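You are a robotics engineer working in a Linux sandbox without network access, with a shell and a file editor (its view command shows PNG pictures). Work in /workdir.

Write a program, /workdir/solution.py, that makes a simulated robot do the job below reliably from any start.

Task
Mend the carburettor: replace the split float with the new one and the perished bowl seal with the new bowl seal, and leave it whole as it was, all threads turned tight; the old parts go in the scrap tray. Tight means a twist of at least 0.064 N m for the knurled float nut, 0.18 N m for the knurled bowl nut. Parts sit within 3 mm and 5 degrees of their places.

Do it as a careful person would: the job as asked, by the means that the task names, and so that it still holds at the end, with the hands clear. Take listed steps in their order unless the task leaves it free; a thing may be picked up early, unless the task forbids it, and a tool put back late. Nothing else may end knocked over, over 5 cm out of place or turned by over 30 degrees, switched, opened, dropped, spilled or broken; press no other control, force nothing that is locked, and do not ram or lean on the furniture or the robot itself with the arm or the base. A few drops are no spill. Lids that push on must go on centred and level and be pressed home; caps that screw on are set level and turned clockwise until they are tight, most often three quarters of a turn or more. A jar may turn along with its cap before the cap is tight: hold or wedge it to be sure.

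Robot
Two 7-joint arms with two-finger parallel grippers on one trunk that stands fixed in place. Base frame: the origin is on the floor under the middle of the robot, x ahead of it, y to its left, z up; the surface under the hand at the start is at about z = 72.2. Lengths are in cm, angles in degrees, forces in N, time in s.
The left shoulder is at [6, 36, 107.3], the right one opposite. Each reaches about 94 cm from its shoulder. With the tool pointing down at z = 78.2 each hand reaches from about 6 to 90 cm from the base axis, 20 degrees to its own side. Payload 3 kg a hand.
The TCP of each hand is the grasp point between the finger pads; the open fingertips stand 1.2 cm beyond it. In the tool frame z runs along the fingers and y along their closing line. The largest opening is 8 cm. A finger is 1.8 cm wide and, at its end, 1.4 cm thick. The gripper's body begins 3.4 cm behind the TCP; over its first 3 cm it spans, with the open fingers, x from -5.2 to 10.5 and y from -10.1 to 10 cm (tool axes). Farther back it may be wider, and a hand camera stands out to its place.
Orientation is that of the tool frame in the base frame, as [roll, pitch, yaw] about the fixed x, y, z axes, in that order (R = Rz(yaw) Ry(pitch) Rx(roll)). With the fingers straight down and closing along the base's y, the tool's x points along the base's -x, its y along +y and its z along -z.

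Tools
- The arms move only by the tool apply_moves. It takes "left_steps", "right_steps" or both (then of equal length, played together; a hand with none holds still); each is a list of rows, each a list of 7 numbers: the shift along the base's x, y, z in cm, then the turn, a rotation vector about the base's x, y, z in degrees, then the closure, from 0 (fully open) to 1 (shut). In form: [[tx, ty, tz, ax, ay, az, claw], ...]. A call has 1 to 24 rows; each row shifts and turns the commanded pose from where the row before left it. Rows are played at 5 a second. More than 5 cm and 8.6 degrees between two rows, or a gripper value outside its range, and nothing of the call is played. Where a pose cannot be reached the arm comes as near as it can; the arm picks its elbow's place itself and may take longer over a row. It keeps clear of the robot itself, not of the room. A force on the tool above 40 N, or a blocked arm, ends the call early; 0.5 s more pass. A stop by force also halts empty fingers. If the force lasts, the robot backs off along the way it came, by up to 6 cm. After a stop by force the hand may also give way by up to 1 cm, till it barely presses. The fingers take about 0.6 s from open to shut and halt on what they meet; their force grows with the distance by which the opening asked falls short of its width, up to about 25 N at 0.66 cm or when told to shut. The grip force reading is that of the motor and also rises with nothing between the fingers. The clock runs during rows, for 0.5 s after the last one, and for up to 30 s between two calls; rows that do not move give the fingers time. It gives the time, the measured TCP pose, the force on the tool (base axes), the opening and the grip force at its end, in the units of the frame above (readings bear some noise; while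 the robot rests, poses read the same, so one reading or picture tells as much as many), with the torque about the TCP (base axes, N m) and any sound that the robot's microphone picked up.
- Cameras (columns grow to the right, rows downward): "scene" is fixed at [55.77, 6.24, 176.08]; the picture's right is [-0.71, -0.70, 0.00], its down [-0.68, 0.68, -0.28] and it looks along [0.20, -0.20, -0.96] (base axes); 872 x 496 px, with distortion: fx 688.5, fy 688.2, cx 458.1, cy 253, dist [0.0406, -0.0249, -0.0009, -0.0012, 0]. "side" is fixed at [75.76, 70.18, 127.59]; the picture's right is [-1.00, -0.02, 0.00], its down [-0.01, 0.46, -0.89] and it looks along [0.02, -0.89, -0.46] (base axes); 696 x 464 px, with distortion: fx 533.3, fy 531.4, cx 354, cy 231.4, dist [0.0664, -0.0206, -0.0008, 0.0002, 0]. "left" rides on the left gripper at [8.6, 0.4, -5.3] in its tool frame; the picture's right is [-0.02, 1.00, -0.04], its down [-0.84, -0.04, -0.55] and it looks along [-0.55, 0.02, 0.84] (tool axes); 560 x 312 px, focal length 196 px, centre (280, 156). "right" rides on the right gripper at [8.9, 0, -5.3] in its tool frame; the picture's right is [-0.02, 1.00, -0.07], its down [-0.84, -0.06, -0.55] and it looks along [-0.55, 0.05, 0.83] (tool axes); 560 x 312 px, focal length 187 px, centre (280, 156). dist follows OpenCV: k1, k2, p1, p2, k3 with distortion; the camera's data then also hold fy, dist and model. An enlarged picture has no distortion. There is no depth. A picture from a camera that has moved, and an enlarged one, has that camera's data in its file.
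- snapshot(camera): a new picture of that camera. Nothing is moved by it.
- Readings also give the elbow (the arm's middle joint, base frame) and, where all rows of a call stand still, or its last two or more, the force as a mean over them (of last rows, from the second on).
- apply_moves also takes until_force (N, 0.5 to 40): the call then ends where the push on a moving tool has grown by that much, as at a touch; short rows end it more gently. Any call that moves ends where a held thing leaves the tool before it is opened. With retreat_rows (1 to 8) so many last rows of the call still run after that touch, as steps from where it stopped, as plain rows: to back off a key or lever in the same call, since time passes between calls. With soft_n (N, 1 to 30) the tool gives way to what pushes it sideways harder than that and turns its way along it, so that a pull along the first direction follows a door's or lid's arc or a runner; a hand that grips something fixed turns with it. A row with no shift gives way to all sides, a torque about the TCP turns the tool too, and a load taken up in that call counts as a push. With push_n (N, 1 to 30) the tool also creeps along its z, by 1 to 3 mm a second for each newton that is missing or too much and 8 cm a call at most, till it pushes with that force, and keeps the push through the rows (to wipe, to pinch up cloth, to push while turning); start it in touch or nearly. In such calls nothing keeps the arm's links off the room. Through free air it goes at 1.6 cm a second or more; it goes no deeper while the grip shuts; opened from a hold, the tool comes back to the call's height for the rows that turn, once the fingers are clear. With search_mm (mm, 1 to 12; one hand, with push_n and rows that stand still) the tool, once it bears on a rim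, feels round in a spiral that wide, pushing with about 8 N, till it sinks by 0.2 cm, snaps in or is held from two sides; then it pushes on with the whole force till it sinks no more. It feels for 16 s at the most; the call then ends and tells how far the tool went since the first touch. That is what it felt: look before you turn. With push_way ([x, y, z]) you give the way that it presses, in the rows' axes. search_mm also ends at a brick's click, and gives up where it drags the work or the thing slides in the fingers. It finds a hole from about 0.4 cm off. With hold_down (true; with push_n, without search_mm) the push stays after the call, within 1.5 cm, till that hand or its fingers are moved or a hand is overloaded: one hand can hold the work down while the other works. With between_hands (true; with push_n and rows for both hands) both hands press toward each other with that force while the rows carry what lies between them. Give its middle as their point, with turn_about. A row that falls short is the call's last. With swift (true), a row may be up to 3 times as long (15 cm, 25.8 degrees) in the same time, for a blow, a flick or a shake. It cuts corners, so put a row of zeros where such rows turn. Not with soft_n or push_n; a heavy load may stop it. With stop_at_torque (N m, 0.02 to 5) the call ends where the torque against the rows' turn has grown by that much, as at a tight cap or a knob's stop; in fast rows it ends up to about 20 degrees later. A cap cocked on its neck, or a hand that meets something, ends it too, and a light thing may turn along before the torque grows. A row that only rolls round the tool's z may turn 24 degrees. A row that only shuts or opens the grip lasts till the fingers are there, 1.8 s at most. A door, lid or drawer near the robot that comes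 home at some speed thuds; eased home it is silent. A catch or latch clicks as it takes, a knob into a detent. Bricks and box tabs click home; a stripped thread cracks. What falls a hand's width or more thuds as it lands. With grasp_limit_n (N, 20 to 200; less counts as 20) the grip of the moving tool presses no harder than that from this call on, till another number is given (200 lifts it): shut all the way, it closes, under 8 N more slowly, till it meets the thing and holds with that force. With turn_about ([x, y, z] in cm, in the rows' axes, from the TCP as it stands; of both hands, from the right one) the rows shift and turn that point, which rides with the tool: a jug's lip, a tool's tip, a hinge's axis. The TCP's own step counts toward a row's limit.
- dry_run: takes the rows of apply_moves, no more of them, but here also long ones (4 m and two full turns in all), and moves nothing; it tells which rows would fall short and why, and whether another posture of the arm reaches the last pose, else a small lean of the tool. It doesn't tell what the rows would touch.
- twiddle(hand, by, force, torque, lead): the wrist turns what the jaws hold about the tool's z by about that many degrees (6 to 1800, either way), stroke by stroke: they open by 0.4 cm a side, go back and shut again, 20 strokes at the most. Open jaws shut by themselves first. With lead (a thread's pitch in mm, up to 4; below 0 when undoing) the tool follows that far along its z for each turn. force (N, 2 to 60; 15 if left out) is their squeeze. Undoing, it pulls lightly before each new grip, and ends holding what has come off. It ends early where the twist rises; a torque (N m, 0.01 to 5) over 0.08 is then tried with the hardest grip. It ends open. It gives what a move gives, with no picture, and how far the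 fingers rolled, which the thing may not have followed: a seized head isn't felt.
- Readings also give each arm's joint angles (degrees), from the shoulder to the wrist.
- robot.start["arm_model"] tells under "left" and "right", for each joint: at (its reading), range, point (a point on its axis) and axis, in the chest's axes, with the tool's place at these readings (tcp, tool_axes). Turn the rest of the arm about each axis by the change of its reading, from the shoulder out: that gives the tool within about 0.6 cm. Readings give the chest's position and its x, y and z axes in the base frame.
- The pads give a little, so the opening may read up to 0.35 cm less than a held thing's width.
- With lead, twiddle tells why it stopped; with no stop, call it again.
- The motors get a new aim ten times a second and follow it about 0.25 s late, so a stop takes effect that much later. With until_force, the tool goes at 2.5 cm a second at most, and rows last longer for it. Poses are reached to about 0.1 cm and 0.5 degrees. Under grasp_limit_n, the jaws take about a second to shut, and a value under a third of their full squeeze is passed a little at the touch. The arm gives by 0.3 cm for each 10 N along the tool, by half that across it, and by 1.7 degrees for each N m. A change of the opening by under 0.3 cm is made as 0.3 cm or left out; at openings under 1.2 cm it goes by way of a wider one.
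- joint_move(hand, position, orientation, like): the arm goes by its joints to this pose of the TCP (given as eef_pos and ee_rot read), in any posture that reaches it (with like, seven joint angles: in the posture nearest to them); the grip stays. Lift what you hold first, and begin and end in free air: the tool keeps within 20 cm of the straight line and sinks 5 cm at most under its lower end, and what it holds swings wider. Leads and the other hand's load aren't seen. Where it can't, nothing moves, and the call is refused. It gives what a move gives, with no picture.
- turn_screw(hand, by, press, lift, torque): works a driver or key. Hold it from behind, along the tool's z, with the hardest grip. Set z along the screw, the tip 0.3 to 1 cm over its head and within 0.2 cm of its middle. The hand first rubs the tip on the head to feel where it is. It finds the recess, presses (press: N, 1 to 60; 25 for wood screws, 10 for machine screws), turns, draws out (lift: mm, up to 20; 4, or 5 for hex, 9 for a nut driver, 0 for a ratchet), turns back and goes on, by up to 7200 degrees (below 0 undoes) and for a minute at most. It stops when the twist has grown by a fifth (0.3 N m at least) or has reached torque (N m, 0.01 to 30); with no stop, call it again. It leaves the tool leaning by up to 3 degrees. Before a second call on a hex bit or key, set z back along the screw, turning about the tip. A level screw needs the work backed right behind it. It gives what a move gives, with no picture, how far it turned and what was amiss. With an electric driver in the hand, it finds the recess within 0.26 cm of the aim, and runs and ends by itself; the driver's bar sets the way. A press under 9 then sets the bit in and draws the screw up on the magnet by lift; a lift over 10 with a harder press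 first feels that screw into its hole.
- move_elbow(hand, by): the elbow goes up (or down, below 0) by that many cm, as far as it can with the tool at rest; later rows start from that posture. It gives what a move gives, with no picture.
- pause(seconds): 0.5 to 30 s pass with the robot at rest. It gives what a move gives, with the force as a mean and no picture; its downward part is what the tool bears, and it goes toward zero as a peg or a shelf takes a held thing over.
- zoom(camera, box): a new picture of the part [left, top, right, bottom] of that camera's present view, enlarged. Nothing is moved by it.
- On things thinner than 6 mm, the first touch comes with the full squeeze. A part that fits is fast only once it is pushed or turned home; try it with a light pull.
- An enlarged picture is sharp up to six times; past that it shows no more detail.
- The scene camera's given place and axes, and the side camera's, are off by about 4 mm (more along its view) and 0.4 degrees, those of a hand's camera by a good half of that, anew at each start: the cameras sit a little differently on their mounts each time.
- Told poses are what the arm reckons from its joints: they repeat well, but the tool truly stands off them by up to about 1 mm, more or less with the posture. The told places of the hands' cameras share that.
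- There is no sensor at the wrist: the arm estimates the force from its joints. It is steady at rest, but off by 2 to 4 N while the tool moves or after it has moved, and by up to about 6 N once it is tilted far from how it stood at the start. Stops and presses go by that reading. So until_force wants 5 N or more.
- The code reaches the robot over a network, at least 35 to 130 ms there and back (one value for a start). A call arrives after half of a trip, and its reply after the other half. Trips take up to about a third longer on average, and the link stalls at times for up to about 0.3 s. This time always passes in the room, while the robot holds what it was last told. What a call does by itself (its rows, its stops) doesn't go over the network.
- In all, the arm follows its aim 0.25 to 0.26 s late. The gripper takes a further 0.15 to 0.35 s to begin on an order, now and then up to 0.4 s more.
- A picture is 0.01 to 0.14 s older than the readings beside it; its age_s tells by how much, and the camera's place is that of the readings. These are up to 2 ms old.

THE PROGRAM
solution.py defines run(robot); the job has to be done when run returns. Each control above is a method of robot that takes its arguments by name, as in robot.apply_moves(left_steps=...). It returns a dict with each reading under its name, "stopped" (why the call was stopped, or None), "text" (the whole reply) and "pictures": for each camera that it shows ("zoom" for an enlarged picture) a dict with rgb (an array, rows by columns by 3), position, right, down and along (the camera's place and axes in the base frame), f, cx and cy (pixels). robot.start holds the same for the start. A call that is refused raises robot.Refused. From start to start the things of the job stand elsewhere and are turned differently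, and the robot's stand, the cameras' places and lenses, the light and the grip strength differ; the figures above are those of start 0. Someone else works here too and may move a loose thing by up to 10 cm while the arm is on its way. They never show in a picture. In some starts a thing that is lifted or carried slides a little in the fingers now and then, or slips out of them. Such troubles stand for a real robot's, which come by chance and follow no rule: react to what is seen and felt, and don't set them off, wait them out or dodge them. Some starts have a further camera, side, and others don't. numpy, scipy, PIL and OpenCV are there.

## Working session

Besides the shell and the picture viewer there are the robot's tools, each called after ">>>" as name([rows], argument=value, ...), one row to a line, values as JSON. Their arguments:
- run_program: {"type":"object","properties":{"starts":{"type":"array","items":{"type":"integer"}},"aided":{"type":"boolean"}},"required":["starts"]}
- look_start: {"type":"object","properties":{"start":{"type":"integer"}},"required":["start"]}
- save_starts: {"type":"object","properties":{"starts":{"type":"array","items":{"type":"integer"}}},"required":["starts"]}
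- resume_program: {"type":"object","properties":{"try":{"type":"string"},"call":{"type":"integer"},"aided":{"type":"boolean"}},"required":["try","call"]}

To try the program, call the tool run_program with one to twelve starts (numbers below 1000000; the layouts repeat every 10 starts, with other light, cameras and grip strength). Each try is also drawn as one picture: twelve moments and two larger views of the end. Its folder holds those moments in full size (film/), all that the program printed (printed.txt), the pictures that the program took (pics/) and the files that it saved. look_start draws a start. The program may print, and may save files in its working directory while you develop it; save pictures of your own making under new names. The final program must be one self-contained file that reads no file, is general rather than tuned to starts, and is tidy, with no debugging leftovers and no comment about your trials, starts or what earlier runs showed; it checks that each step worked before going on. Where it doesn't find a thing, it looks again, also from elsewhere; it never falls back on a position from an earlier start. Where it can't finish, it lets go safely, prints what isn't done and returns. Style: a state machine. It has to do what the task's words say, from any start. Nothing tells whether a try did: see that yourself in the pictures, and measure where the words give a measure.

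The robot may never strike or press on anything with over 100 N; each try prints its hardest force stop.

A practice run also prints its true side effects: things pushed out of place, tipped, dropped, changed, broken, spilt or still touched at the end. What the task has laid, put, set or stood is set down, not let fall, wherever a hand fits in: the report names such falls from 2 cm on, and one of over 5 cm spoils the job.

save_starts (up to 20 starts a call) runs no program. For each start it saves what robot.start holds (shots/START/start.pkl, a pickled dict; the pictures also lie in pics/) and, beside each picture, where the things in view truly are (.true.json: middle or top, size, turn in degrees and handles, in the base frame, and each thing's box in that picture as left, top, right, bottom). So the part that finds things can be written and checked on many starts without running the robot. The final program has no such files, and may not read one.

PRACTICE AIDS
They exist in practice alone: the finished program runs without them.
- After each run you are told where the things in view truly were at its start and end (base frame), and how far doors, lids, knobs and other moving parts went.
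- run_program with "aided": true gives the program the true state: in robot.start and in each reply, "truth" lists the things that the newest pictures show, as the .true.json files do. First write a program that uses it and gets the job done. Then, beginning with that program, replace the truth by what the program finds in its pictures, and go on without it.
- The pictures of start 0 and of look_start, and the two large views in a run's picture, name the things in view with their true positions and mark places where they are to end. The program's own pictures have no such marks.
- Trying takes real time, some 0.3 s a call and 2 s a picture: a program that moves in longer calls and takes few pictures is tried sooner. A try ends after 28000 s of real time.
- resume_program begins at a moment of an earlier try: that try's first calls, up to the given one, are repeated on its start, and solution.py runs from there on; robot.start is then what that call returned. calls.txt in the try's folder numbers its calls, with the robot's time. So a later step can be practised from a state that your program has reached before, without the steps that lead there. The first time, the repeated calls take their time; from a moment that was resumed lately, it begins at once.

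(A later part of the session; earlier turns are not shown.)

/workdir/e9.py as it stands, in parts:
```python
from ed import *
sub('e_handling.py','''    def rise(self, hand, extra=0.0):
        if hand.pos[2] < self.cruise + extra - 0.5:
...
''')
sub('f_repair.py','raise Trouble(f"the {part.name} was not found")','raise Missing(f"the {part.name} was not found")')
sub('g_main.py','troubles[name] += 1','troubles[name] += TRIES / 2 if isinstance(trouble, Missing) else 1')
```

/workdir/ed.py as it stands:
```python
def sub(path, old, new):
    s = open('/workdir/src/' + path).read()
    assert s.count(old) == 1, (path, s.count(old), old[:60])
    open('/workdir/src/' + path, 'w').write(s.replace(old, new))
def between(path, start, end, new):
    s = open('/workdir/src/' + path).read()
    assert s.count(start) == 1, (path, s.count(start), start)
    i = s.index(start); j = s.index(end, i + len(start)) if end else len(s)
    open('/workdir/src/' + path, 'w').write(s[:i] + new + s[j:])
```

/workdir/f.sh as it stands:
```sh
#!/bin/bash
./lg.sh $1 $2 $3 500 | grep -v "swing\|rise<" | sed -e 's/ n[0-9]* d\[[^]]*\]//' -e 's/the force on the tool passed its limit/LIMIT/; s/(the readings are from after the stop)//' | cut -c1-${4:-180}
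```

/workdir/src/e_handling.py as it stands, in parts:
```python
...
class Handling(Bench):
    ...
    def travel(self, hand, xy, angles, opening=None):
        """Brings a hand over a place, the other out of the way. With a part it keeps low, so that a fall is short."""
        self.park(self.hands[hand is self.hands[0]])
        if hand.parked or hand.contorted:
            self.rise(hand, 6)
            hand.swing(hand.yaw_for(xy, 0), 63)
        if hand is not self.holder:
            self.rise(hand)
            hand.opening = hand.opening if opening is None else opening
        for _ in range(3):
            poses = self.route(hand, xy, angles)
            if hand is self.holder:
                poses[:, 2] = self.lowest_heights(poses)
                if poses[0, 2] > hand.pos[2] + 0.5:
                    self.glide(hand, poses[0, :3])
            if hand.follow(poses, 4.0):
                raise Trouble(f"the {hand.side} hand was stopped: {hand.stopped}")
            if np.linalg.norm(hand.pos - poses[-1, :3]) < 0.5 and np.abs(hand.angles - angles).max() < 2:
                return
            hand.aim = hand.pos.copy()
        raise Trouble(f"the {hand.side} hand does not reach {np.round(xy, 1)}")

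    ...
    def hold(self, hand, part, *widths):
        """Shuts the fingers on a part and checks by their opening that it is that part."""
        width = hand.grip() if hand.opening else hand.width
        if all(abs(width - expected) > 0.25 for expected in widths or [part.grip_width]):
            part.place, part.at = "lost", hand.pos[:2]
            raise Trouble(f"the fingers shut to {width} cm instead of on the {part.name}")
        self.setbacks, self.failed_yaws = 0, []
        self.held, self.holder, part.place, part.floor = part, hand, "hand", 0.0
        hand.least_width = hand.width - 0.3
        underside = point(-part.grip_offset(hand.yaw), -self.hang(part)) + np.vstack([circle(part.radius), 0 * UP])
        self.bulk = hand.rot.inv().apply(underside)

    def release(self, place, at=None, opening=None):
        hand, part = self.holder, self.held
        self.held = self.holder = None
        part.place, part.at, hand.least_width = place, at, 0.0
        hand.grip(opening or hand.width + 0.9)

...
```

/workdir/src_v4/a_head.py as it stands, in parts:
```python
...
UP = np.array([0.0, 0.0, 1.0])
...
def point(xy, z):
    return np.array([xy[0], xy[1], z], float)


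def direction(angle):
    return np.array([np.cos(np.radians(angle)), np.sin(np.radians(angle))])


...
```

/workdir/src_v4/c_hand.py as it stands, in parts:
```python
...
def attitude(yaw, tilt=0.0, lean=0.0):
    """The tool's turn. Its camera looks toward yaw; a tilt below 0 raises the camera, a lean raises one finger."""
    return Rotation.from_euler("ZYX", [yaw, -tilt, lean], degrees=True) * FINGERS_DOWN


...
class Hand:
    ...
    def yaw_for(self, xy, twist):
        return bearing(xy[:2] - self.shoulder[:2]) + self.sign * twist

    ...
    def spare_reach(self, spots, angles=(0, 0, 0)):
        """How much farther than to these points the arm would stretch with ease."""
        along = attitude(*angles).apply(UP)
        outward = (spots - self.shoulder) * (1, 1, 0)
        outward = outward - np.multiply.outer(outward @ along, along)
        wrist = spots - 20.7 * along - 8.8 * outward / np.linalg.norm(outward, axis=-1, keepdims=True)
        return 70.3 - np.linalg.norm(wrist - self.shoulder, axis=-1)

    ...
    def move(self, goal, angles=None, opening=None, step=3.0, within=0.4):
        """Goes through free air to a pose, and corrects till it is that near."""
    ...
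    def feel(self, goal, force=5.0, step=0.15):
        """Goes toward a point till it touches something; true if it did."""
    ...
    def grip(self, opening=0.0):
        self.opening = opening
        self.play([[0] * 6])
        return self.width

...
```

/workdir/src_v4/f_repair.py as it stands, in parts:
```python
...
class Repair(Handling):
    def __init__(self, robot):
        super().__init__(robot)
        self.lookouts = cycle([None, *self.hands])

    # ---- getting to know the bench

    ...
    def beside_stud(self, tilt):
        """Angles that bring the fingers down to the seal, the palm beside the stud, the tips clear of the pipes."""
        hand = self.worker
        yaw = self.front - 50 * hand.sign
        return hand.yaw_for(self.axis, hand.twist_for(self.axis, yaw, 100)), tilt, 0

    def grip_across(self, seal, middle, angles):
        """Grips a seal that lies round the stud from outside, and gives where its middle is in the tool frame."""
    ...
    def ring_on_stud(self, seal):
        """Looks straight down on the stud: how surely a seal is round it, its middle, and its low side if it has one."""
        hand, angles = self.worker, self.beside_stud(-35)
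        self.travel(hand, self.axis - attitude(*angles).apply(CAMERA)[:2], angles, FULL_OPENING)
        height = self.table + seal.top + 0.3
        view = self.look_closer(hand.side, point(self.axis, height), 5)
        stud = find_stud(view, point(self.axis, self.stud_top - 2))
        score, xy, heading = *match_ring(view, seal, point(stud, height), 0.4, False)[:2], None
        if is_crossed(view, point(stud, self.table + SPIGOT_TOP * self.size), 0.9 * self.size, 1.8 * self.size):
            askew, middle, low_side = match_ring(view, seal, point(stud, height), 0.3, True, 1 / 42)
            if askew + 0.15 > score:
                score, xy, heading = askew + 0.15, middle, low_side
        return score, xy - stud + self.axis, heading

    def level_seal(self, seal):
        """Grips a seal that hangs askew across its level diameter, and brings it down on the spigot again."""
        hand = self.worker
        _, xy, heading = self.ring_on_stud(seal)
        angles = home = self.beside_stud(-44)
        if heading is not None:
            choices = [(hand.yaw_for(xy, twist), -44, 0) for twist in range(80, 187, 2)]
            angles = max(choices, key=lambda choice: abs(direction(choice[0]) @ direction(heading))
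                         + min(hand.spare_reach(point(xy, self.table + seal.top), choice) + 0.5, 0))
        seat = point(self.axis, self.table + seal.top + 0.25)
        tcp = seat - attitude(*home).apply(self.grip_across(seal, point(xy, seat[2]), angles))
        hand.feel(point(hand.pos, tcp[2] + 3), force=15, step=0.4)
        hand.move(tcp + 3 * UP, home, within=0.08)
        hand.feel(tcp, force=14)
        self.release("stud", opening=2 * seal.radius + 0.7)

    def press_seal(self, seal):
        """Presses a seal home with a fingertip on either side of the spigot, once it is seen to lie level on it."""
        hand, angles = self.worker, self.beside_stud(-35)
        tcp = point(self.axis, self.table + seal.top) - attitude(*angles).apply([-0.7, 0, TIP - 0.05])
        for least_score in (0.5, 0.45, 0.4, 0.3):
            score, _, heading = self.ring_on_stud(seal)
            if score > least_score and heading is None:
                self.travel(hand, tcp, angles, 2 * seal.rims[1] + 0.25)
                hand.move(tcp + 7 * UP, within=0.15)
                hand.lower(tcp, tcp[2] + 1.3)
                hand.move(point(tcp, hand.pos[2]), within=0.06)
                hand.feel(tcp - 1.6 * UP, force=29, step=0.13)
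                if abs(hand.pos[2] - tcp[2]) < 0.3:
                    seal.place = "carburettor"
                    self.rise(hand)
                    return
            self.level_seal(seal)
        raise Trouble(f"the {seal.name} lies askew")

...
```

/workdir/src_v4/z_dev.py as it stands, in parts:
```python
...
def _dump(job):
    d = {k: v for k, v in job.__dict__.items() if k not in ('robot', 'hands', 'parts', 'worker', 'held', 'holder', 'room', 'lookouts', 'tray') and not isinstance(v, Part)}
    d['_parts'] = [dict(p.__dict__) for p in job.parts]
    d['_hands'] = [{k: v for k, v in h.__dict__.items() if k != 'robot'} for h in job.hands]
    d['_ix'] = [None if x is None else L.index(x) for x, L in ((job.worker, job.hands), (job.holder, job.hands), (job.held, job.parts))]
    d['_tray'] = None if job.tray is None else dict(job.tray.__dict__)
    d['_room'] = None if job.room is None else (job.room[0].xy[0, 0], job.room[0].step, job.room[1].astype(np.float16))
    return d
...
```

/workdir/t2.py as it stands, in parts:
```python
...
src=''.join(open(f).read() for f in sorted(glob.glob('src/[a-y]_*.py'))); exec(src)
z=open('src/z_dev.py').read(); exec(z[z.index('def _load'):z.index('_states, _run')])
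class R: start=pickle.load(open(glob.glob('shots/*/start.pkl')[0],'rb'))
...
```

```bash
cd /workdir && for s in 7 0; do n=$(grep "passed its limit" runs/051_start$s/log.txt | head -1 | cut -d' ' -f1); ./f.sh 051_start$s $((n-2)) $((n+1)); done; cat > e10.py <<'E'
from ed import *
sub('e_handling.py','''        width = hand.grip() if hand.opening else hand.width
        if all(abs(width - expected) > 0.25 for expected in widths or [part.grip_width]):
            part.place, part.at = "lost", hand.pos[:2]
''','''        opening = hand.opening
        width = hand.grip() if opening else hand.width
        if all(abs(width - expected) > 0.25 for expected in widths or [part.grip_width]):
            part.place, part.at = "lost", hand.pos[:2]
            hand.grip(max(opening, width + 0.9))
''')
sub('f_repair.py','''            if askew + 0.15 > score:
                score, xy, heading = askew + 0.15, middle, low_side
''','''            askew = max(askew, 0.3) + 0.15
            if askew > score:
                score, xy, heading = askew, middle, low_side
''')
between('f_repair.py','    def level_seal','    def press_seal','''    def level_seal(self, seal):
        """Grips a seal that is askew across its level diameter and sets it on again, a little otherwise each time."""
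        hand = self.worker
        _, xy, heading = self.ring_on_stud(seal)
        angles = home = self.beside_stud(-44)
        z = self.table + seal.top + 0.25
        higher, aside = next(self.nudges)
        if heading is None:
            middle, seat = point(xy, z), point(self.axis + 0.15 * direction(aside), z)
        else:
            middle, seat = point(xy, z + higher), point(self.axis, z)
            choices = [(hand.yaw_for(xy, twist), -44, 0) for twist in range(80, 187, 2)]
            angles = max(choices, key=lambda choice: abs(direction(choice[0]) @ direction(heading))
                         + min(hand.spare_reach(middle, choice) + 0.5, 0))
        tcp = seat - attitude(*home).apply(self.grip_across(seal, middle, angles))
        hand.feel(point(hand.pos, tcp[2] + 3), force=15, step=0.4)
        hand.move(tcp + 3 * UP, home, step=0.8, within=0.08)
        hand.feel(tcp, force=14)
        self.release("stud", opening=2 * seal.radius + 0.7)

''')
sub('f_repair.py','''        self.lookouts = cycle([None, *self.hands])
''','''        self.lookouts = cycle([None, *self.hands])
        self.nudges = cycle([(0, 0), (0.7, 180), (0, 90), (0.7, 270)])
''')
sub('z_dev.py',"'lookouts',","'lookouts', 'nudges',")
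E
python3 e10.py
```

```text
483 feel<lower<lower R o0.0 uf5.0 p [72.68,-8.41,86.64] a [22.5,-0.1,0.1] F [0.3,1.3,1.2] w 1.73   [fibre washer [72.7,-8.5,85.6] t0 y-97]
484 feel<lower<lower_onto_stud R o0.0 uf5.0 p [72.68,-8.39,86.01] a [22.5,-0.1,0.1] F [0.3,-0.1,1.3] w 1.73 r8 TOUCH[fibre washer [72.7,-8.5,85] t0 y-97]
  ONTO fibre washer -0.04
485 grip<release<slip_on R o2.6  p [72.7,-8.4,86] a [22.5,-0.1,-0] F [0.1,0.9,0.3] w 1.8 r1 LIMIT at 56 N [NS [72.6,-8.6,80.1] t0 y-156] [float bowl [72.6,-8.5,82.5] t0 y-106] [fib
486 move<is_home<_h R o2.6  p [72.55,-8.45,89.32] a [22.5,-0.1,-0] F [-0.1,0.4,1.6] w 2.59   [fibre washer [72.7,-8.4,85] t0 y-87]
472 move<press_seal<pull_seal R o4.7  p [71.1,-14.67,81.38] a [116,-34.7,0.1] F [-1,0.1,1.1] w 4.66  
473 move<press_seal<pull_seal R o4.7  p [71.11,-14.52,81.39] a [116,-34.7,0.1] F [-1.5,-0.3,1.1] w 4.66  
474 feel<press_seal<pull_seal R o4.7 uf29 p [71.17,-14.51,80.23] a [116,-34.7,0.1] F [-2.1,0.4,3.3] w 4.66 r17 LIMIT at 40 N [OS [71.2,-14.6,78.6] t0 y-142]
475 move<glide<rise R o4.7  p [71.26,-14.58,88.95] a [116.1,-34.6,0.2] F [-1.7,0,-1.3] w 4.66  
```

```bash
cd /workdir && ls && wc -l src/*.py && cat build.py
```

```text
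an1.py
an2.py
an3.py
an4.py
an5.py
an6.py
an7.py
an8.py
an9.py
build.py
e1.py
e10.py
e11.py
e12.py
e13.py
e14.py
e15.py
e16.py
e17.py
e18.py
e19.py
e2.py
e3.py
e4.py
e5.py
e6.py
e7.py
e8.py
e9.py
ed.py
f.sh
lg.sh
lib.py
lv.py
mont.py
pics
rect.py
runs
shots
solution.py
src
src_v1
src_v2
src_v3
src_v4
st.sh
start0
t1.py
t2.py
t_scene.py
tn.py
tn2.py
tn3.py
tv.py
tv2.py
tv3.py
tv4.py
v
x1.py
x2.py
x3.py
x4.py
x5.py
  156 src/a_head.py
  220 src/b_vision.py
  192 src/c_hand.py
  109 src/d_bench.py
  340 src/e_handling.py
  467 src/f_repair.py
   52 src/g_main.py
  118 src/z_dev.py
 1654 total
import sys, pickle, base64, zlib, glob, argparse
ap = argparse.ArgumentParser(); ap.add_argument('--final', action='store_true'); ap.add_argument('--resume', nargs=2); ap.add_argument('--stop'); ap.add_argument('--extra')
a = ap.parse_args()
s = ''.join(open(f).read() for f in sorted(glob.glob('src/[a-y]_*.py')))
if not a.final:
    R = None
    if a.resume:
        snaps = pickle.load(open(glob.glob(f'runs/{a.resume[0]}*/snaps.pkl')[0], 'rb'))
        n = int(a.resume[1]) if a.resume[1].isdigit() else [k for k, v in snaps.items() if v[0] == a.resume[1]][0]
        print('resume at call', n, snaps[n][0])
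        R = (n, base64.b64encode(zlib.compress(pickle.dumps(snaps[n]))))
    s += f'\nRESUME = {R!r}\nSTOP = {a.stop!r}\n' + open('src/z_dev.py').read()
    if a.extra: s += open(a.extra).read()
open('solution.py', 'w').write(s); compile(s, 'solution.py', 'exec')
```

```bash
cd /workdir && cat src/a_head.py src/b_vision.py
```

```text
"""Mend the carburettor: strip it, scrap the split float and the perished seal, and build it up with the new ones.

The cameras find the things; the carburettor's axis, its size and all heights are then taken by touch.
Lengths are in cm, angles in degrees, forces in N and torques in N m.
"""
from collections import Counter
from dataclasses import dataclass
from itertools import cycle, product

import cv2
import numpy as np
from scipy.spatial.transform import Rotation

UP = np.array([0.0, 0.0, 1.0])

# The gripper, from its TCP.
TIP = 1.22
PALM = 3.4
FULL_OPENING = 8.0
CAMERA = (8.75, 0, -5.3)
APPARENT_SIZES = (0.955, 0.99, 1.025)

# The carburettor at its nominal size; heights are over the table.
ROUGH_TABLE = 72.2
ROUGH_SIZE = 1.05
SIZES = (0.93, 0.99, 1.05, 1.11, 1.17)
SPIGOT_TOP = 7.15
STUD_TOP = 11.85
PLATE_TOP = 0.5
PLATE_SCREWS = np.array([[3.36, 4.79], [-3.36, 4.79], [-3.36, -4.79], [3.36, -4.79]])
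PLATE_SIDES = np.array([8.4, 11.2])
THREAD_TURNS = 7.0

# Upright cylinders round its body, stud, pipes and inlet: the place to the front and the side, radius and height.
BODY = np.array([(0, 0, 2.9, SPIGOT_TOP), (0, 0, 1.8, STUD_TOP),
                 *product((-0.9, 0.9), (-3.7, 3.7), [1.2], [5.2]), *product([3.1], (-1.3, 1.3), [0.9], [5.5])])

TRAY_FLOOR = 0.4
TRAY_RIM = 2.3


@dataclass(eq=False)
class Part:
    """A round part, and what is known of how it lies.

    seat is the height of its underside when it is fitted. rims are the radii seen on its top, the outer one lower
    by the chamfer; under_rims are those on its underside if that looks different. place is carburettor, hand,
    table, tray, lost, or stud while it is loosely on that. floor is the height of what it lies on, heading the
    bearing of its axis while it lies on its side. doubts counts the looks in a row that disagreed on that.
    """
    name: str
    colour: str
    radius: float
    height: float
    seat: float
    rims: tuple
    under_rims: tuple = ()
    chamfer: float = 0.0
    pitch: float = 0.0
    place: str = "carburettor"
    at: np.ndarray = None
    floor: float = 0.0
    upside_down: bool = False
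    heading: float = None
    doubts: int = 0

    def resize(self, factor):
        self.radius *= factor
        self.height *= factor
        self.seat *= factor
        self.chamfer *= factor
        self.pitch *= factor
        self.rims = tuple(rim * factor for rim in self.rims)
        self.under_rims = tuple(rim * factor for rim in self.under_rims)

    @property
    def top(self):
        return self.seat + self.height

    @property
    def lying_top(self):
        return self.floor + (self.height if self.heading is None else 2 * self.radius)

    @property
    def is_upright(self):
        return self.heading is None and not self.upside_down

    @property
    def is_thin(self):
        return self.height < 0.7

    @property
    def is_ring(self):
        return self.height < 0.2 * self.radius

    @property
    def grip_width(self):
        return self.rims[0] - self.rims[1] if self.is_ring else 2 * self.radius - 0.1

    def grip_offset(self, yaw):
        """Where the TCP stands from the part's middle: a ring is taken by its wall."""
        return direction(yaw + 90) * (np.mean(self.rims) if self.is_ring else 0.0)


@dataclass
class Rectangle:
    """A level rectangle whose first side has the bearing along."""
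    middle: np.ndarray
    along: float
    sides: np.ndarray

    def holds(self, xy, margin=0.0):
        return np.all(np.abs(turned(xy - self.middle, -self.along)) < self.sides / 2 - margin)

    def border(self):
        ticks = np.linspace(-0.5, 0.5, 17)
        points = [*product(ticks, (-0.5, 0.5)), *product((-0.5, 0.5), ticks)]
        return self.middle + turned(points * self.sides, self.along)


class Trouble(Exception):
    """A step did not work."""


class Missing(Trouble):
    """A part was sought everywhere in vain."""


def point(xy, z):
    return np.array([xy[0], xy[1], z], float)


def direction(angle):
    return np.array([np.cos(np.radians(angle)), np.sin(np.radians(angle))])


def bearing(vector):
    return np.degrees(np.arctan2(vector[1], vector[0]))


def turned(vectors, angle):
    """Level vectors, turned about the vertical."""
    return np.asarray(vectors, float) @ np.array([direction(angle), direction(angle + 90)])


def distance(a, b):
    """Level distance between points."""
    return np.linalg.norm(np.asarray(a)[..., :2] - np.asarray(b)[..., :2], axis=-1)


def circle(radius, heading=0.0, slope=0.0, count=48):
    """Points on a circle round the origin that slopes down toward the heading."""
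    level = np.column_stack([*radius * direction(np.arange(count) * 360 / count), np.zeros(count)])
    return Rotation.from_euler("ZY", [heading, slope], degrees=True).apply(level)


# ---------------------------------------------------------------- seeing

class View:
    """A picture with its camera's data."""

    def __init__(self, picture):
        self.rgb = np.asarray(picture["rgb"], np.float32)
        self.origin = np.array(picture["position"], float)
        self.axes = np.array([picture["right"], picture["down"], picture["along"]], float)
        self.focal = np.array([picture["f"], picture.get("fy", picture["f"])], float)
        self.centre = np.array([picture["cx"], picture["cy"]], float)
        self.dist = np.zeros(5) if picture.get("dist") is None else picture["dist"]
        self.size = np.array(self.rgb.shape[1::-1])
        log = np.log(self.rgb[::4, ::4] + 12)
        hues = (log - log[..., 1:2]).reshape(-1, 3)
        self.cast = np.median(hues[hues[:, 0] <= max(0.35, np.quantile(hues[:, 0], 0.05))], 0).clip(-0.35, 0.35)

    def project(self, points):
        local = (np.asarray(points, float) - self.origin) @ self.axes.T
        depth = np.maximum(local[..., 2], 0.1)
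        x, y = local[..., 0] / depth, local[..., 1] / depth
        k1, k2, p1, p2, k3 = self.dist
        r2 = np.minimum(x * x + y * y, 1.5)
        gain = 1 + r2 * (k1 + r2 * (k2 + r2 * k3))
        bent = [x * gain + 2 * p1 * x * y + p2 * (r2 + 2 * x * x), y * gain + p1 * (r2 + 2 * y * y) + 2 * p2 * x * y]
        return np.stack(bent, -1) * self.focal + self.centre

    def pixels_per_cm(self, spot):
        return self.focal[0] / max((spot - self.origin) @ self.axes[2], 1.0)

    def box_around(self, spot, half):
        """The part of the picture, in its own proportions, that shows so many cm above and below a spot."""
        span = self.size * np.clip(2 * half * self.pixels_per_cm(spot) / self.size[1], 1 / 6, 1)
        corner = np.clip(self.project(spot) - span / 2, 0, self.size - span)
        return [int(value) for value in (*corner, *(corner + span))]


class Plan:
    """A view redrawn as a square map of a level plane."""

    def __init__(self, view, middle, half, step):
        self.step, self.middle, self.origin = step, middle, view.origin
        ticks = np.arange(-round(half / step), round(half / step) + 1) * step
        self.xy = np.stack(np.meshgrid(middle[0] + ticks, middle[1] + ticks), -1)
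        pixels = view.project(np.dstack([self.xy, np.full(self.xy.shape[:2], middle[2])])) - 0.5
        self.seen = np.all((pixels >= 0) & (pixels <= view.size - 1), -1)
        smooth = cv2.GaussianBlur(view.rgb, (0, 0), max(0.5, 0.4 * step * view.pixels_per_cm(middle)))
        rgb = cv2.remap(smooth, pixels.astype(np.float32), None, cv2.INTER_LINEAR, borderMode=cv2.BORDER_REPLICATE)
        self.log = np.log(rgb + 12)
        self.red, self.blue = (self.log[..., i] - self.log[..., 1] - view.cast[i] for i in (0, 2))
        self.light = self.log.mean(-1)
        gx, gy = (cv2.Sobel(self.log, cv2.CV_32F, dx, 1 - dx, scale=1 / 8) for dx in (1, 0))
        xx, yy, xy = (gx * gx).mean(-1), (gy * gy).mean(-1), (gx * gy).mean(-1)
        self.edge = np.sqrt(xx + yy)
        weight = 1 / (xx + yy + max(0.02, 2.5 * np.median(self.edge)) ** 2)
        self.grain = ((xx - yy) * weight, 2 * xy * weight)

    def tint(self, colour):
        """How surely, from 0 to 1, each cell has that colour."""
        margin = {"green": lambda: np.minimum(-self.red - 0.12, 0.05 - self.blue),
                  "red": lambda: np.minimum(self.red - 0.09, self.red + 0.9 * self.blue),
                  "brass": lambda: np.minimum(self.red - self.blue - 0.09, 0.05 - self.blue - 0.5 * abs(self.red)),
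                  "grey": lambda: 0.22 - np.hypot(self.red, self.blue)}[colour]()
        return np.clip(margin / 0.12, 0, 1).astype(np.float32) * self.seen

    def shadow(self, points):
        """Where points off the plane appear on the plan."""
        rays = points - self.origin
        return (self.origin + rays * (self.middle - self.origin)[2] / rays[:, 2:])[:, :2]

    def _offsets(self, radius):
        count = int(radius / self.step) + 3
        return np.stack(np.meshgrid(*[np.arange(-count, count + 1) * self.step] * 2), -1)

    def _outline(self, points):
        """A kernel along the outline of a convex body, whose points are given from a cell, and its normals."""
        flat = self.shadow(self.middle + points) - self.middle[:2]
        normals = np.arange(0, 360, 5.0)
        outside = self._offsets(np.abs(flat).max()) @ direction(normals) - (flat @ direction(normals)).max(0)
        band = np.exp(-0.5 * (outside.max(-1) / (0.6 * self.step)) ** 2)
        return band / band.sum(), normals[outside.argmax(-1)]

    def edges_along(self, points):
        """How well, up to 1, the outline of a convex body at each cell follows edges."""
        band, normals = self._outline(points)
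        return sum(cv2.filter2D(grain * self.seen, -1, band * wave, borderType=cv2.BORDER_CONSTANT)
                   for grain, wave in zip(self.grain, direction(2 * normals)))

    def mean_along(self, values, points):
        return cv2.filter2D(values, -1, self._outline(points)[0])

    def mean_around(self, values, inner, outer):
        r = distance(self._offsets(outer), (0, 0))
        band = ((r >= inner) & (r <= outer)).astype(np.float32)
        return cv2.filter2D(values, -1, band / band.sum())

    def at(self, values, xy):
        cell = np.clip(np.round((xy - self.xy[0, 0]) / self.step).astype(int), 0, len(self.xy) - 1)
        return values[cell[..., 1], cell[..., 0]]

    def best(self, scores):
        cell = np.unravel_index(np.argmax(scores), scores.shape)
        return float(scores[cell]), self.xy[cell].copy()

    def peaks(self, scores, count):
        for _ in range(count):
            score, xy = self.best(scores)
            yield score, xy
            scores = scores * (distance(self.xy, xy) > 4)


def colour_likeness(plan, part, inner, outer):
    """A weight up to 1 for the part's colour round each cell. A shiny nut shows its colour only near its edges."""
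    spread = 1 + 2 * round(0.25 / plan.step) * bool(part.pitch)
    tint = cv2.dilate(plan.tint(part.colour), np.ones((spread, spread)))
    return 0.5 + np.clip(0.8 * plan.mean_around(tint, inner, outer), 0, 0.5)


def match_flat(view, part, around, floor, half, step, sizes=APPARENT_SIZES):
    """A plan of the surroundings, and how much each of its cells looks like the middle of the part, on either face."""
    plan = Plan(view, point(around, floor + part.height), half + 1.1 * part.radius, step)
    scores = []
    for rims, chamfer in ((part.rims, part.chamfer), (part.under_rims, 0))[:1 + bool(part.under_rims)]:
        for outer, inner in np.outer(sizes, rims):
            edges = [plan.edges_along(circle(outer) - chamfer * UP), plan.edges_along(circle(inner))]
            scores.append(np.average(edges, 0, np.sqrt(rims)) * colour_likeness(plan, part, inner, outer))
    return plan, np.max(scores, 0) * (distance(plan.xy, around) <= half)


def shows_underside(plan, part, xy):
    """Whether a cap-shaped part shows its dark hollow."""
    outer, inner = part.under_rims
    r = distance(plan.xy, xy)
    return np.median(plan.light[r < 0.9 * inner]) < np.median(plan.light[(r > inner) & (r < outer)]) - 0.3


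def match_on_side(view, part, around, floor, half, step):
    """A plan of the surroundings, how much each cell looks like the part on its side, and with which heading."""
    plan = Plan(view, point(around, floor + part.radius), half + 1.5 * part.radius, step)
    headings = np.arange(0, 180, 10)
    scores = np.array([plan.edges_along(np.vstack([circle(part.radius, heading, 90) + point(direction(heading) * end, 0)
                                                   for end in (-part.height / 2, part.height / 2)]))
                       for heading in headings])
    likeness = colour_likeness(plan, part, 0, part.height / 2) * (distance(plan.xy, around) <= half)
    if part.pitch:
        top = Plan(view, point(around, floor + 1.9 * part.radius), half + 1.5 * part.radius, step)
        knurl = np.hypot(*(top.mean_around(grain, 0, 0.35 * part.height) for grain in top.grain))
        likeness *= np.clip(0.3 + 2 * knurl, 0, 1)
    return plan, scores.max(0) * likeness, headings[scores.argmax(0)]


def match_ring(view, ring, around, half, sloping, drift=0.0):
    """The score, the middle and the heading of a level or a sloping ring near a point. It drifts toward its low side."""
    plan = Plan(view, around, ring.radius + half + 1.5, 0.1)
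    tint = plan.tint(ring.colour)
    found = []
    for heading, slope in product(range(0, 360, 20), (24, 32, 39, 46)) if sloping else [(0, 0)]:
        edges = np.max([plan.edges_along(circle(outer, heading, slope - 4))
                        + plan.edges_along(circle(inner, heading, slope + 5))
                        for outer, inner in np.outer(APPARENT_SIZES, ring.rims)], 0) / 2
        likeness = 0.5 + np.clip(0.8 * plan.mean_along(tint, circle(np.mean(ring.rims), heading, slope)), 0, 0.5)
        near = distance(plan.xy, around[:2] + direction(heading) * slope * drift) < half
        found.append((*plan.best(edges * likeness * near), heading))
    return max(found, key=lambda item: item[0])


def find_stud(view, around):
    """The middle of what is brass round a point."""
    plan = Plan(view, around, 1.3, 0.05)
    brass = plan.tint("brass") * (plan.red - plan.blue > 0.3) + 1e-6
    return np.average(plan.xy.reshape(-1, 2), 0, brass.ravel())


def is_crossed(view, middle, inner, outer):
    """Whether something lies across a plain face between two radii."""
    plan = Plan(view, middle, outer, 0.05)
    r = distance(plan.xy, middle)
    return np.quantile(plan.edge[(r > inner) & (r < outer)], 0.92) > 0.052


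def match_carburettor(view, bowl, nut, around, half, step, sizes):
    """A plan of the surroundings, and how much each of its cells looks like a grey bowl under a brass nut."""
    lower, upper = (Plan(view, point(around, ROUGH_TABLE + z * ROUGH_SIZE), half + 4, step)
                    for z in (bowl.top - 0.2, nut.top - 0.4))
    shape = np.max([lower.edges_along(circle(bowl.rims[0] * size)) + upper.edges_along(circle(nut.rims[0] * size))
                    for size in sizes], 0) / 2
    brass = upper.mean_around(upper.tint("brass"), 0.6 * nut.radius, 1.2 * nut.radius)
    wanted = within_reach(lower.xy, 83) & (distance(lower.xy, around) <= half)
    return lower, shape * np.clip(brass / 0.3, 0, 1) * wanted


def match_plate(view, axis, table, size):
    """The score and the bearing of the carburettor's front, the side toward the robot, from its plate's screws."""
    plan = Plan(view, point(axis, table + PLATE_TOP * size), 9 * size, 0.1)
    spots = plan.mean_around(plan.light, 0, 0.3 * size) - plan.mean_around(plan.light, 0.5 * size, 0.8 * size)
    spots = cv2.GaussianBlur(cv2.dilate(np.clip(spots, 0, 0.5), np.ones((5, 5))), (0, 0), 1.5)
    shifts = np.stack(np.meshgrid(*[np.arange(-1.2, 1.3, 0.2)] * 2), -1).reshape(-1, 1, 2)
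    return max((2 * plan.at(spots, axis + shifts + turned(PLATE_SCREWS * size, angle)).mean(1).max(), angle)
               for angle in np.arange(90, 270, 2.0))


def match_tray(view, around, table, half):
    """The rectangle of the red tray, its long side first, or None."""
    plan = Plan(view, point(around, table + 2), half, 0.25)
    mask = cv2.morphologyEx((plan.tint("red") > 0.9).astype(np.uint8), cv2.MORPH_OPEN, np.ones((3, 3)))
    outlines = cv2.findContours(mask, cv2.RETR_EXTERNAL, cv2.CHAIN_APPROX_SIMPLE)[0]
    for outline in sorted(outlines, key=cv2.contourArea, reverse=True):
        middle, sides, angle = cv2.minAreaRect(outline)
        length, width = max(sides) * plan.step, min(sides) * plan.step
        middle = plan.xy[0, 0] + np.array(middle) * plan.step
        filled = cv2.contourArea(outline) > 0.6 * sides[0] * sides[1]
        if 13 < length < 23 and 8 < width < 16 and filled and within_reach(middle, 97):
            return Rectangle(middle, angle + 90 * (sides[0] < sides[1]), np.array([length, width]))
    return None


def within_reach(xy, limit):
    return np.minimum(distance(xy, (6, 36)), distance(xy, (6, -36))) <= limit
```

```bash
cd /workdir && cat src/c_hand.py src/d_bench.py
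```

```text
# ---------------------------------------------------------------- moving

FINGERS_DOWN = Rotation.from_matrix(np.diag([-1.0, 1.0, -1.0]))


def attitude(yaw, tilt=0.0, lean=0.0):
    """The tool's turn. Its camera looks toward yaw; a tilt below 0 raises the camera, a lean raises one finger."""
    return Rotation.from_euler("ZYX", [yaw, -tilt, lean], degrees=True) * FINGERS_DOWN


def hand_shape(opening):
    """Points on the gripper's fingers, rails, camera and wrist, in the tool frame."""
    inner, outer = opening / 2, opening / 2 + 1.4
    boxes = [((-0.9, 0, 0.9), (-outer, -inner, inner, outer), (TIP, -1)),
             ((-3.4, 0, 3.4), np.linspace(-10, 10, 9), (-PALM, -6.4)),
             (np.linspace(-5.2, 10.5, 7), (-3, 0, 3), (-PALM, -6.4))]
    wrist = [circle(radius, count=radius + 2) - back * UP
             for radius, back in ((6, 10), (6, 14), *product((6, 10, 14), (17, 22)))]
    return np.vstack([list(product(*box)) for box in boxes] + wrist)


class Hand:
    """One arm with its gripper. Its twist is its yaw against the arm's own bearing, which the last joint limits."""

    TWISTS = (-100, 192)
    STROKE = 288

    def __init__(self, robot, side):
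        self.robot, self.side = robot, side
        self.sign = 1 if side == "right" else -1
        self.shoulder = np.array([6.0, -36.0 * self.sign, 107.3])
        self.sight_error = np.zeros(2)
        self.parked = False
        self.least_width = 0.0
        self.read(robot.start)
        self.aim = self.pos.copy()
        self.opening = self.width

    def read(self, reply):
        self.pos = np.array(reply[self.side + "_eef_pos"], float)
        self.rot = Rotation.from_euler("xyz", reply[self.side + "_ee_rot"], degrees=True)
        self.force = np.array(reply[self.side + "_ft_force"], float)
        self.width = reply[self.side + "_width"]
        self.stopped = reply.get("stopped") or ""
        joints = reply[self.side + "_joint angles"]
        self.contorted = abs(joints[2]) > 55 or abs(joints[4]) > 110
        rough = self.yaw_for(self.pos, -joints[6] - joints[4] * np.cos(np.radians(joints[5])))
        yaw, pitch, lean = (self.rot * FINGERS_DOWN.inv()).as_euler("ZYX", degrees=True)
        self.angles = np.array([yaw + 360 * round((rough - yaw) / 360), -pitch, lean])

    @property
    def yaw(self):
        return self.angles[0]

    @property
    def twist(self):
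        return self.sign * (self.yaw - self.yaw_for(self.pos, 0))

    def yaw_for(self, xy, twist):
        return bearing(xy[:2] - self.shoulder[:2]) + self.sign * twist

    def twist_for(self, xy, yaw, near):
        return (self.sign * (yaw - self.yaw_for(xy, 0)) - near + 180) % 360 + near - 180

    def spare_reach(self, spots, angles=(0, 0, 0)):
        """How much farther than to these points the arm would stretch with ease."""
        along = attitude(*angles).apply(UP)
        outward = (spots - self.shoulder) * (1, 1, 0)
        outward = outward - np.multiply.outer(outward @ along, along)
        wrist = spots - 20.7 * along - 8.8 * outward / np.linalg.norm(outward, axis=-1, keepdims=True)
        return 70.3 - np.linalg.norm(wrist - self.shoulder, axis=-1)

    def reaches(self, spot, angles):
        """Whether a pose is in easy reach. The fingers can point outward only as far as the forearm does."""
        spare = self.spare_reach(spot, angles)
        outward = attitude(*angles).apply(UP)[:2] @ direction(self.yaw_for(spot, 0))
        return spare > 0 and outward < max(0.25, 0.8 - 0.025 * spare)

    def check_hold(self):
        if self.least_width and self.width < self.least_width:
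            raise Trouble("the part slipped out of the fingers")

    def play(self, rows, **options):
        """Plays rows of shift and turn; true if the hand met something."""
        claw = 1 - np.clip(self.opening / FULL_OPENING, 0, 1)
        rows = np.array([[*row, claw] for row in rows], float)
        self.parked = False
        for first in range(0, len(rows), 24):
            chunk = rows[first:first + 24]
            self.read(self.robot.apply_moves(**{self.side + "_steps": chunk.tolist()}, **options))
            self.aim = self.aim + chunk[:, :3].sum(0)
            miss = np.linalg.norm(self.aim - self.pos)
            if self.stopped or "push_n" in options or miss > 1:
                self.aim = self.pos.copy()
            elif miss < 0.2:
                self.aim = (self.aim + self.pos) / 2
            self.check_hold()
            if self.stopped or miss > 1:
                break
        return bool(self.stopped) and "left the tool" not in self.stopped

    def follow(self, poses, step, **options):
        """Goes through poses, each a point and angles, in even rows."""
        poses = np.vstack([np.r_[self.aim, self.angles], poses])
        legs = np.diff(poses, axis=0)
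        lengths = np.maximum(np.linalg.norm(legs[:, :3], axis=1) / step, np.abs(legs[:, 3:]).sum(1) / 8)
        marks = np.r_[0, np.cumsum(lengths + 1e-6)]
        ticks = np.linspace(0, marks[-1], int(marks[-1]) + 2)
        poses = np.column_stack([np.interp(ticks, marks, column) for column in poses.T])
        turns = [(attitude(*after[3:]) * attitude(*before[3:]).inv()).as_rotvec(degrees=True)
                 for before, after in zip(poses, poses[1:])]
        return self.play(np.hstack([np.diff(poses[:, :3], axis=0), turns]), **options)

    def move(self, goal, angles=None, opening=None, step=3.0, within=0.4):
        """Goes through free air to a pose, and corrects till it is that near."""
        angles = self.angles if angles is None else angles
        self.opening = self.opening if opening is None else opening
        for _ in range(4):
            if self.follow(np.r_[goal, angles], step):
                raise Trouble(f"the {self.side} hand was stopped: {self.stopped}")
            miss = np.linalg.norm(self.pos - goal)
            if miss <= within and np.abs(self.angles - angles).max() < 2:
                return
            if miss > 0.3 and np.linalg.norm(self.force) > 12:
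                raise Trouble(f"the {self.side} hand met something")
            if miss > 0.2:
                self.aim = self.pos.copy()
        if miss > 0.4 or np.abs(self.angles - angles).max() > 2:
            raise Trouble(f"the {self.side} hand does not reach {np.round(goal, 1)}")

    def swing(self, heading, radius):
        """Goes by the joints to a high pose with the elbow on top. Rows that pass near the shoulder swing it out."""
        goal = self.shoulder + point(radius * direction(heading), -2)
        shoulder, elbow = (np.interp(radius, (34, 64), angles) for angles in ((-36, 18), (156, 99)))
        self.read(self.robot.joint_move(hand=self.side, position=goal.tolist(),
                                        orientation=attitude(heading).as_euler("xyz", degrees=True).tolist(),
                                        like=[float(self.sign * heading), float(shoulder), 0, float(elbow), 0, 62, 0]))
        self.aim, self.parked = self.pos.copy(), False

    def feel(self, goal, force=5.0, step=0.15):
        """Goes toward a point till it touches something; true if it did."""
        for _ in range(3):
            if self.follow(np.r_[goal, self.angles], step, until_force=force):
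                return True
            if np.linalg.norm(self.pos - goal) < (0.2 if self.stopped else 1):
                return False
        raise Trouble(f"the {self.side} hand does not reach {np.round(goal, 1)}")

    def lower(self, xy, z, beyond=0.0):
        """Feels its way down to z, and slowly so far beyond; true if it touched. A touch above z has to repeat."""
        if beyond and self.pos[2] > z + 1.2 and self.lower(xy, z + 0.6):
            return True
        last, step = np.inf, 0.15 if beyond else 0.25
        while self.feel(point(xy, z - beyond), step=step):
            if beyond and self.pos[2] < z + 0.15 or last - self.pos[2] < 0.1:
                return True
            last, step = self.pos[2], 0.15
        return False

    def feel_round(self):
        """Feels for the way down in a small spiral."""
        self.play([[0] * 6] * 2, push_n=8, search_mm=3)

    def grip(self, opening=0.0):
        self.opening = opening
        self.play([[0] * 6])
        return self.width

    def roll(self, clockwise, rise=0.0, **options):
        """Turns the upright tool about its own axis."""
        count = int(np.ceil(abs(clockwise) / 24))
        if self.play([[0, 0, rise / count, 0, 0, -clockwise / count]] * count, **options):
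            raise Trouble(f"the {self.side} hand was stopped: {self.stopped}")

    def swivel(self, goal, yaw, within=0.1):
        """Turns the upright tool to a yaw, the quick way, and settles on a point."""
        if abs(self.yaw - yaw) > 16:
            self.roll(self.yaw - yaw)
        self.move(goal, (yaw, 0, 0), within=within)

    def stroke_yaws(self, xy):
        """The least and the greatest yaw of a full stroke of the wrist."""
        middle = self.yaw_for(xy, np.mean(self.TWISTS))
        return middle - self.STROKE / 2, middle + self.STROKE / 2

    def tighten(self, by, pitch, torque):
        """Turns a nut on by at most so many degrees; true if the twist rose to the torque."""
        self.read(self.robot.twiddle(hand=self.side, by=by, force=60, lead=10 * pitch, torque=torque))
        self.aim, self.opening = self.pos.copy(), self.width
        return "rose to the torque" in self.stopped


# ---------------------------------------------------------------- the bench: what lies where, and where there is room

class Bench:
    TILTS = (0, -8, -14, -20, -26, -32, -38, -44, 10, 20, 30)
    TIPPING = (23, -45)

    def __init__(self, robot):
        self.robot = robot
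        self.hands = [Hand(robot, "left"), Hand(robot, "right")]
        self.bowl_nut = Part("bowl nut", "brass", 1.18, 1.5, 10.88, (1.19, 0.85), (1.12, 0.35), 0.45, pitch=0.1)
        self.washer = Part("fibre washer", "red", 0.82, 0.4, 10.45, (0.82, 0.4))
        self.bowl = Part("float bowl", "grey", 2.54, 3.9, 6.55, (2.35, 0.32), (2.54, 2.15))
        self.float_nut = Part("float nut", "brass", 0.93, 1.0, 8.8, (0.9, 0.5), pitch=0.14)
        self.old_float = Part("split float", "brass", 1.93, 1.5, 7.17, (1.93, 0.55))
        self.old_seal = Part("perished bowl seal", "grey", 2.66, 0.38, 6.2, (2.66, 2.22))
        self.new_float = Part("new float", "grey", 1.93, 1.5, 7.17, (1.93, 0.55), place="lost")
        self.new_seal = Part("new bowl seal", "green", 2.66, 0.38, 6.2, (2.66, 2.22), place="lost")
        self.parts = [self.bowl_nut, self.washer, self.bowl, self.float_nut,
                      self.old_float, self.old_seal, self.new_float, self.new_seal]
        self.worker = self.axis = self.front = self.tray = self.room = None
        self.table, self.size = ROUGH_TABLE, 1.0
        self.height = self.bowl_nut.top * max(SIZES) + 1.5
        self.held = self.holder = self.bulk = None
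        self.setbacks, self.failed_spots, self.failed_yaws = 0, [], []

    @property
    def plate(self):
        return Rectangle(self.axis, self.front, PLATE_SIDES * self.size)

    @property
    def stud_top(self):
        return self.table + STUD_TOP * self.size

    @property
    def cruise(self):
        """The height at which an empty hand clears everything."""
        return self.table + self.height + 4.5

    def nearest_hand(self, xy):
        return min(self.hands, key=lambda hand: distance(xy, hand.shoulder))

    def lying_about(self, but):
        return [part for part in self.parts if part is not but and part.place in ("table", "tray")]

    def hang(self, part):
        """How far under the TCP the underside of a held part is, gripped so that the palm clears the stud."""
        under_palm = STUD_TOP * self.size + 0.25 - PALM - part.seat
        return TIP if part.is_thin else max(TIP + 0.15, TIP + part.height - 1.9, under_palm)

    def obstacles(self, but):
        """Upright cylinders round all things but one part, as rows of x, y, radius and height."""
        return np.array([(*self.axis + turned(row[:2], self.front), *row[2:]) for row in BODY * self.size]
                        + [(*self.axis, part.radius, part.top) for part in self.parts if part.place == "carburettor"]
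                        + [(*part.at, part.radius, part.lying_top) for part in self.lying_about(but)]
                        + [(*xy, 0.5, TRAY_RIM) for xy in self.tray.border()]
                        + [(*xy, 0.4, PLATE_TOP) for xy in self.plate.border()])

    def clearance(self, hand, part, xy, angles):
        """The least gap between the open hand, down at a part, and the other things; minus infinity out of reach."""
        tcp = point(xy + part.grip_offset(angles[0]), part.floor + self.hang(part))
        if not hand.reaches(tcp + self.table * UP, angles):
            return -np.inf
        things = self.obstacles(part)
        points = (tcp + attitude(*angles).apply(hand_shape(part.grip_width + 2)))[:, None]
        level = (points[..., 2] < things[:, 3] + 0.3) & (things[:, 3] > part.floor + 0.1)
        gaps = np.maximum(distance(points, things) - things[:, 2], (points[..., 2] - things[:, 3] - 0.3) / 2)
        return np.min(gaps, where=level, initial=10)

    def stance(self, hand, part, xy, wanted=0, tilts=TILTS, crosswise=False):
        """The gap left and the angles, near a wanted twist, with which the hand best takes or leaves a part there."""
        twists = range(-90, 181, 10)
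        if part.heading is not None:
            twists = [hand.twist_for(xy, part.heading + turn, 45) for turn in range(0, 360, 90)]
        choices = []
        for twist, tilt in product(twists, tilts):
            if (-10 if crosswise else -60 if tilt else -95) <= twist <= 185:
                yaw = hand.yaw_for(xy, twist)
                gap = min(self.clearance(hand, part, xy, (yaw - hand.sign * turn, tilt, 0))
                          for turn in (0, 45, 90)[:1 + 2 * crosswise])
                effort = 0.15 * abs(tilt) + 2 * (tilt > 0) + 0.003 * abs(twist - (175 if tilt < 0 else wanted))
                effort += sum(4 * (direction(yaw - failed)[0] > 0.95) for failed in self.failed_yaws)
                merit = 12 * min(gap, 0) + 8 * min(gap, 0.6) + min(gap, 4) / 3
                choices.append((merit - effort, gap, (yaw, tilt, 0)))
        return max(choices)[1:]

    def tipping_yaw(self, hand, part, xy, heading):
        """The yaw with which the hand has the room to tip a part over there, or None."""
        yaw = hand.yaw_for(xy, 90)
        turn = 0 if heading is None else (heading - yaw + 90) % 180 - 90
        room = min(self.clearance(hand, part, xy, (yaw + turn, tilt, 0)) for tilt in (0, *self.TIPPING))
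        return yaw + turn if room > 1.5 and abs(turn) < 45 else None

    def free_spots(self, part, *hands):
        """Clear spots on the table that the hands reach, the best first: in from its edge, with a free way to them."""
        plan, gap = self.room
        xy = plan.xy
        far = distance(xy, self.axis)
        gap = np.min([gap, far - 11 * self.size, distance(xy, self.tray.middle) - self.tray.sides[0] / 2], 0)
        for other in self.lying_about(part):
            gap = np.minimum(gap, distance(xy, other.at) - (7 if self.bowl in (part, other) else other.radius + 1))
        toward_edge = (xy - self.axis) @ direction(self.front)
        scores = 10 + np.minimum(gap, 7) - 0.04 * far - 0.12 * np.maximum(toward_edge - 4, 0)
        scores -= sum(3 * (distance(xy, spot) < 4) for spot in self.failed_spots)
        for hand in hands:
            spare = hand.spare_reach(np.dstack([xy, np.full(far.shape, self.table + TIP)]))
            scores = (scores - 0.1 * np.maximum(5 - spare, 0)) * (spare > 1)
        return [spot for score, spot in plan.peaks(scores * (gap > 3.5) * (toward_edge < 14), 40) if score > 0]
```

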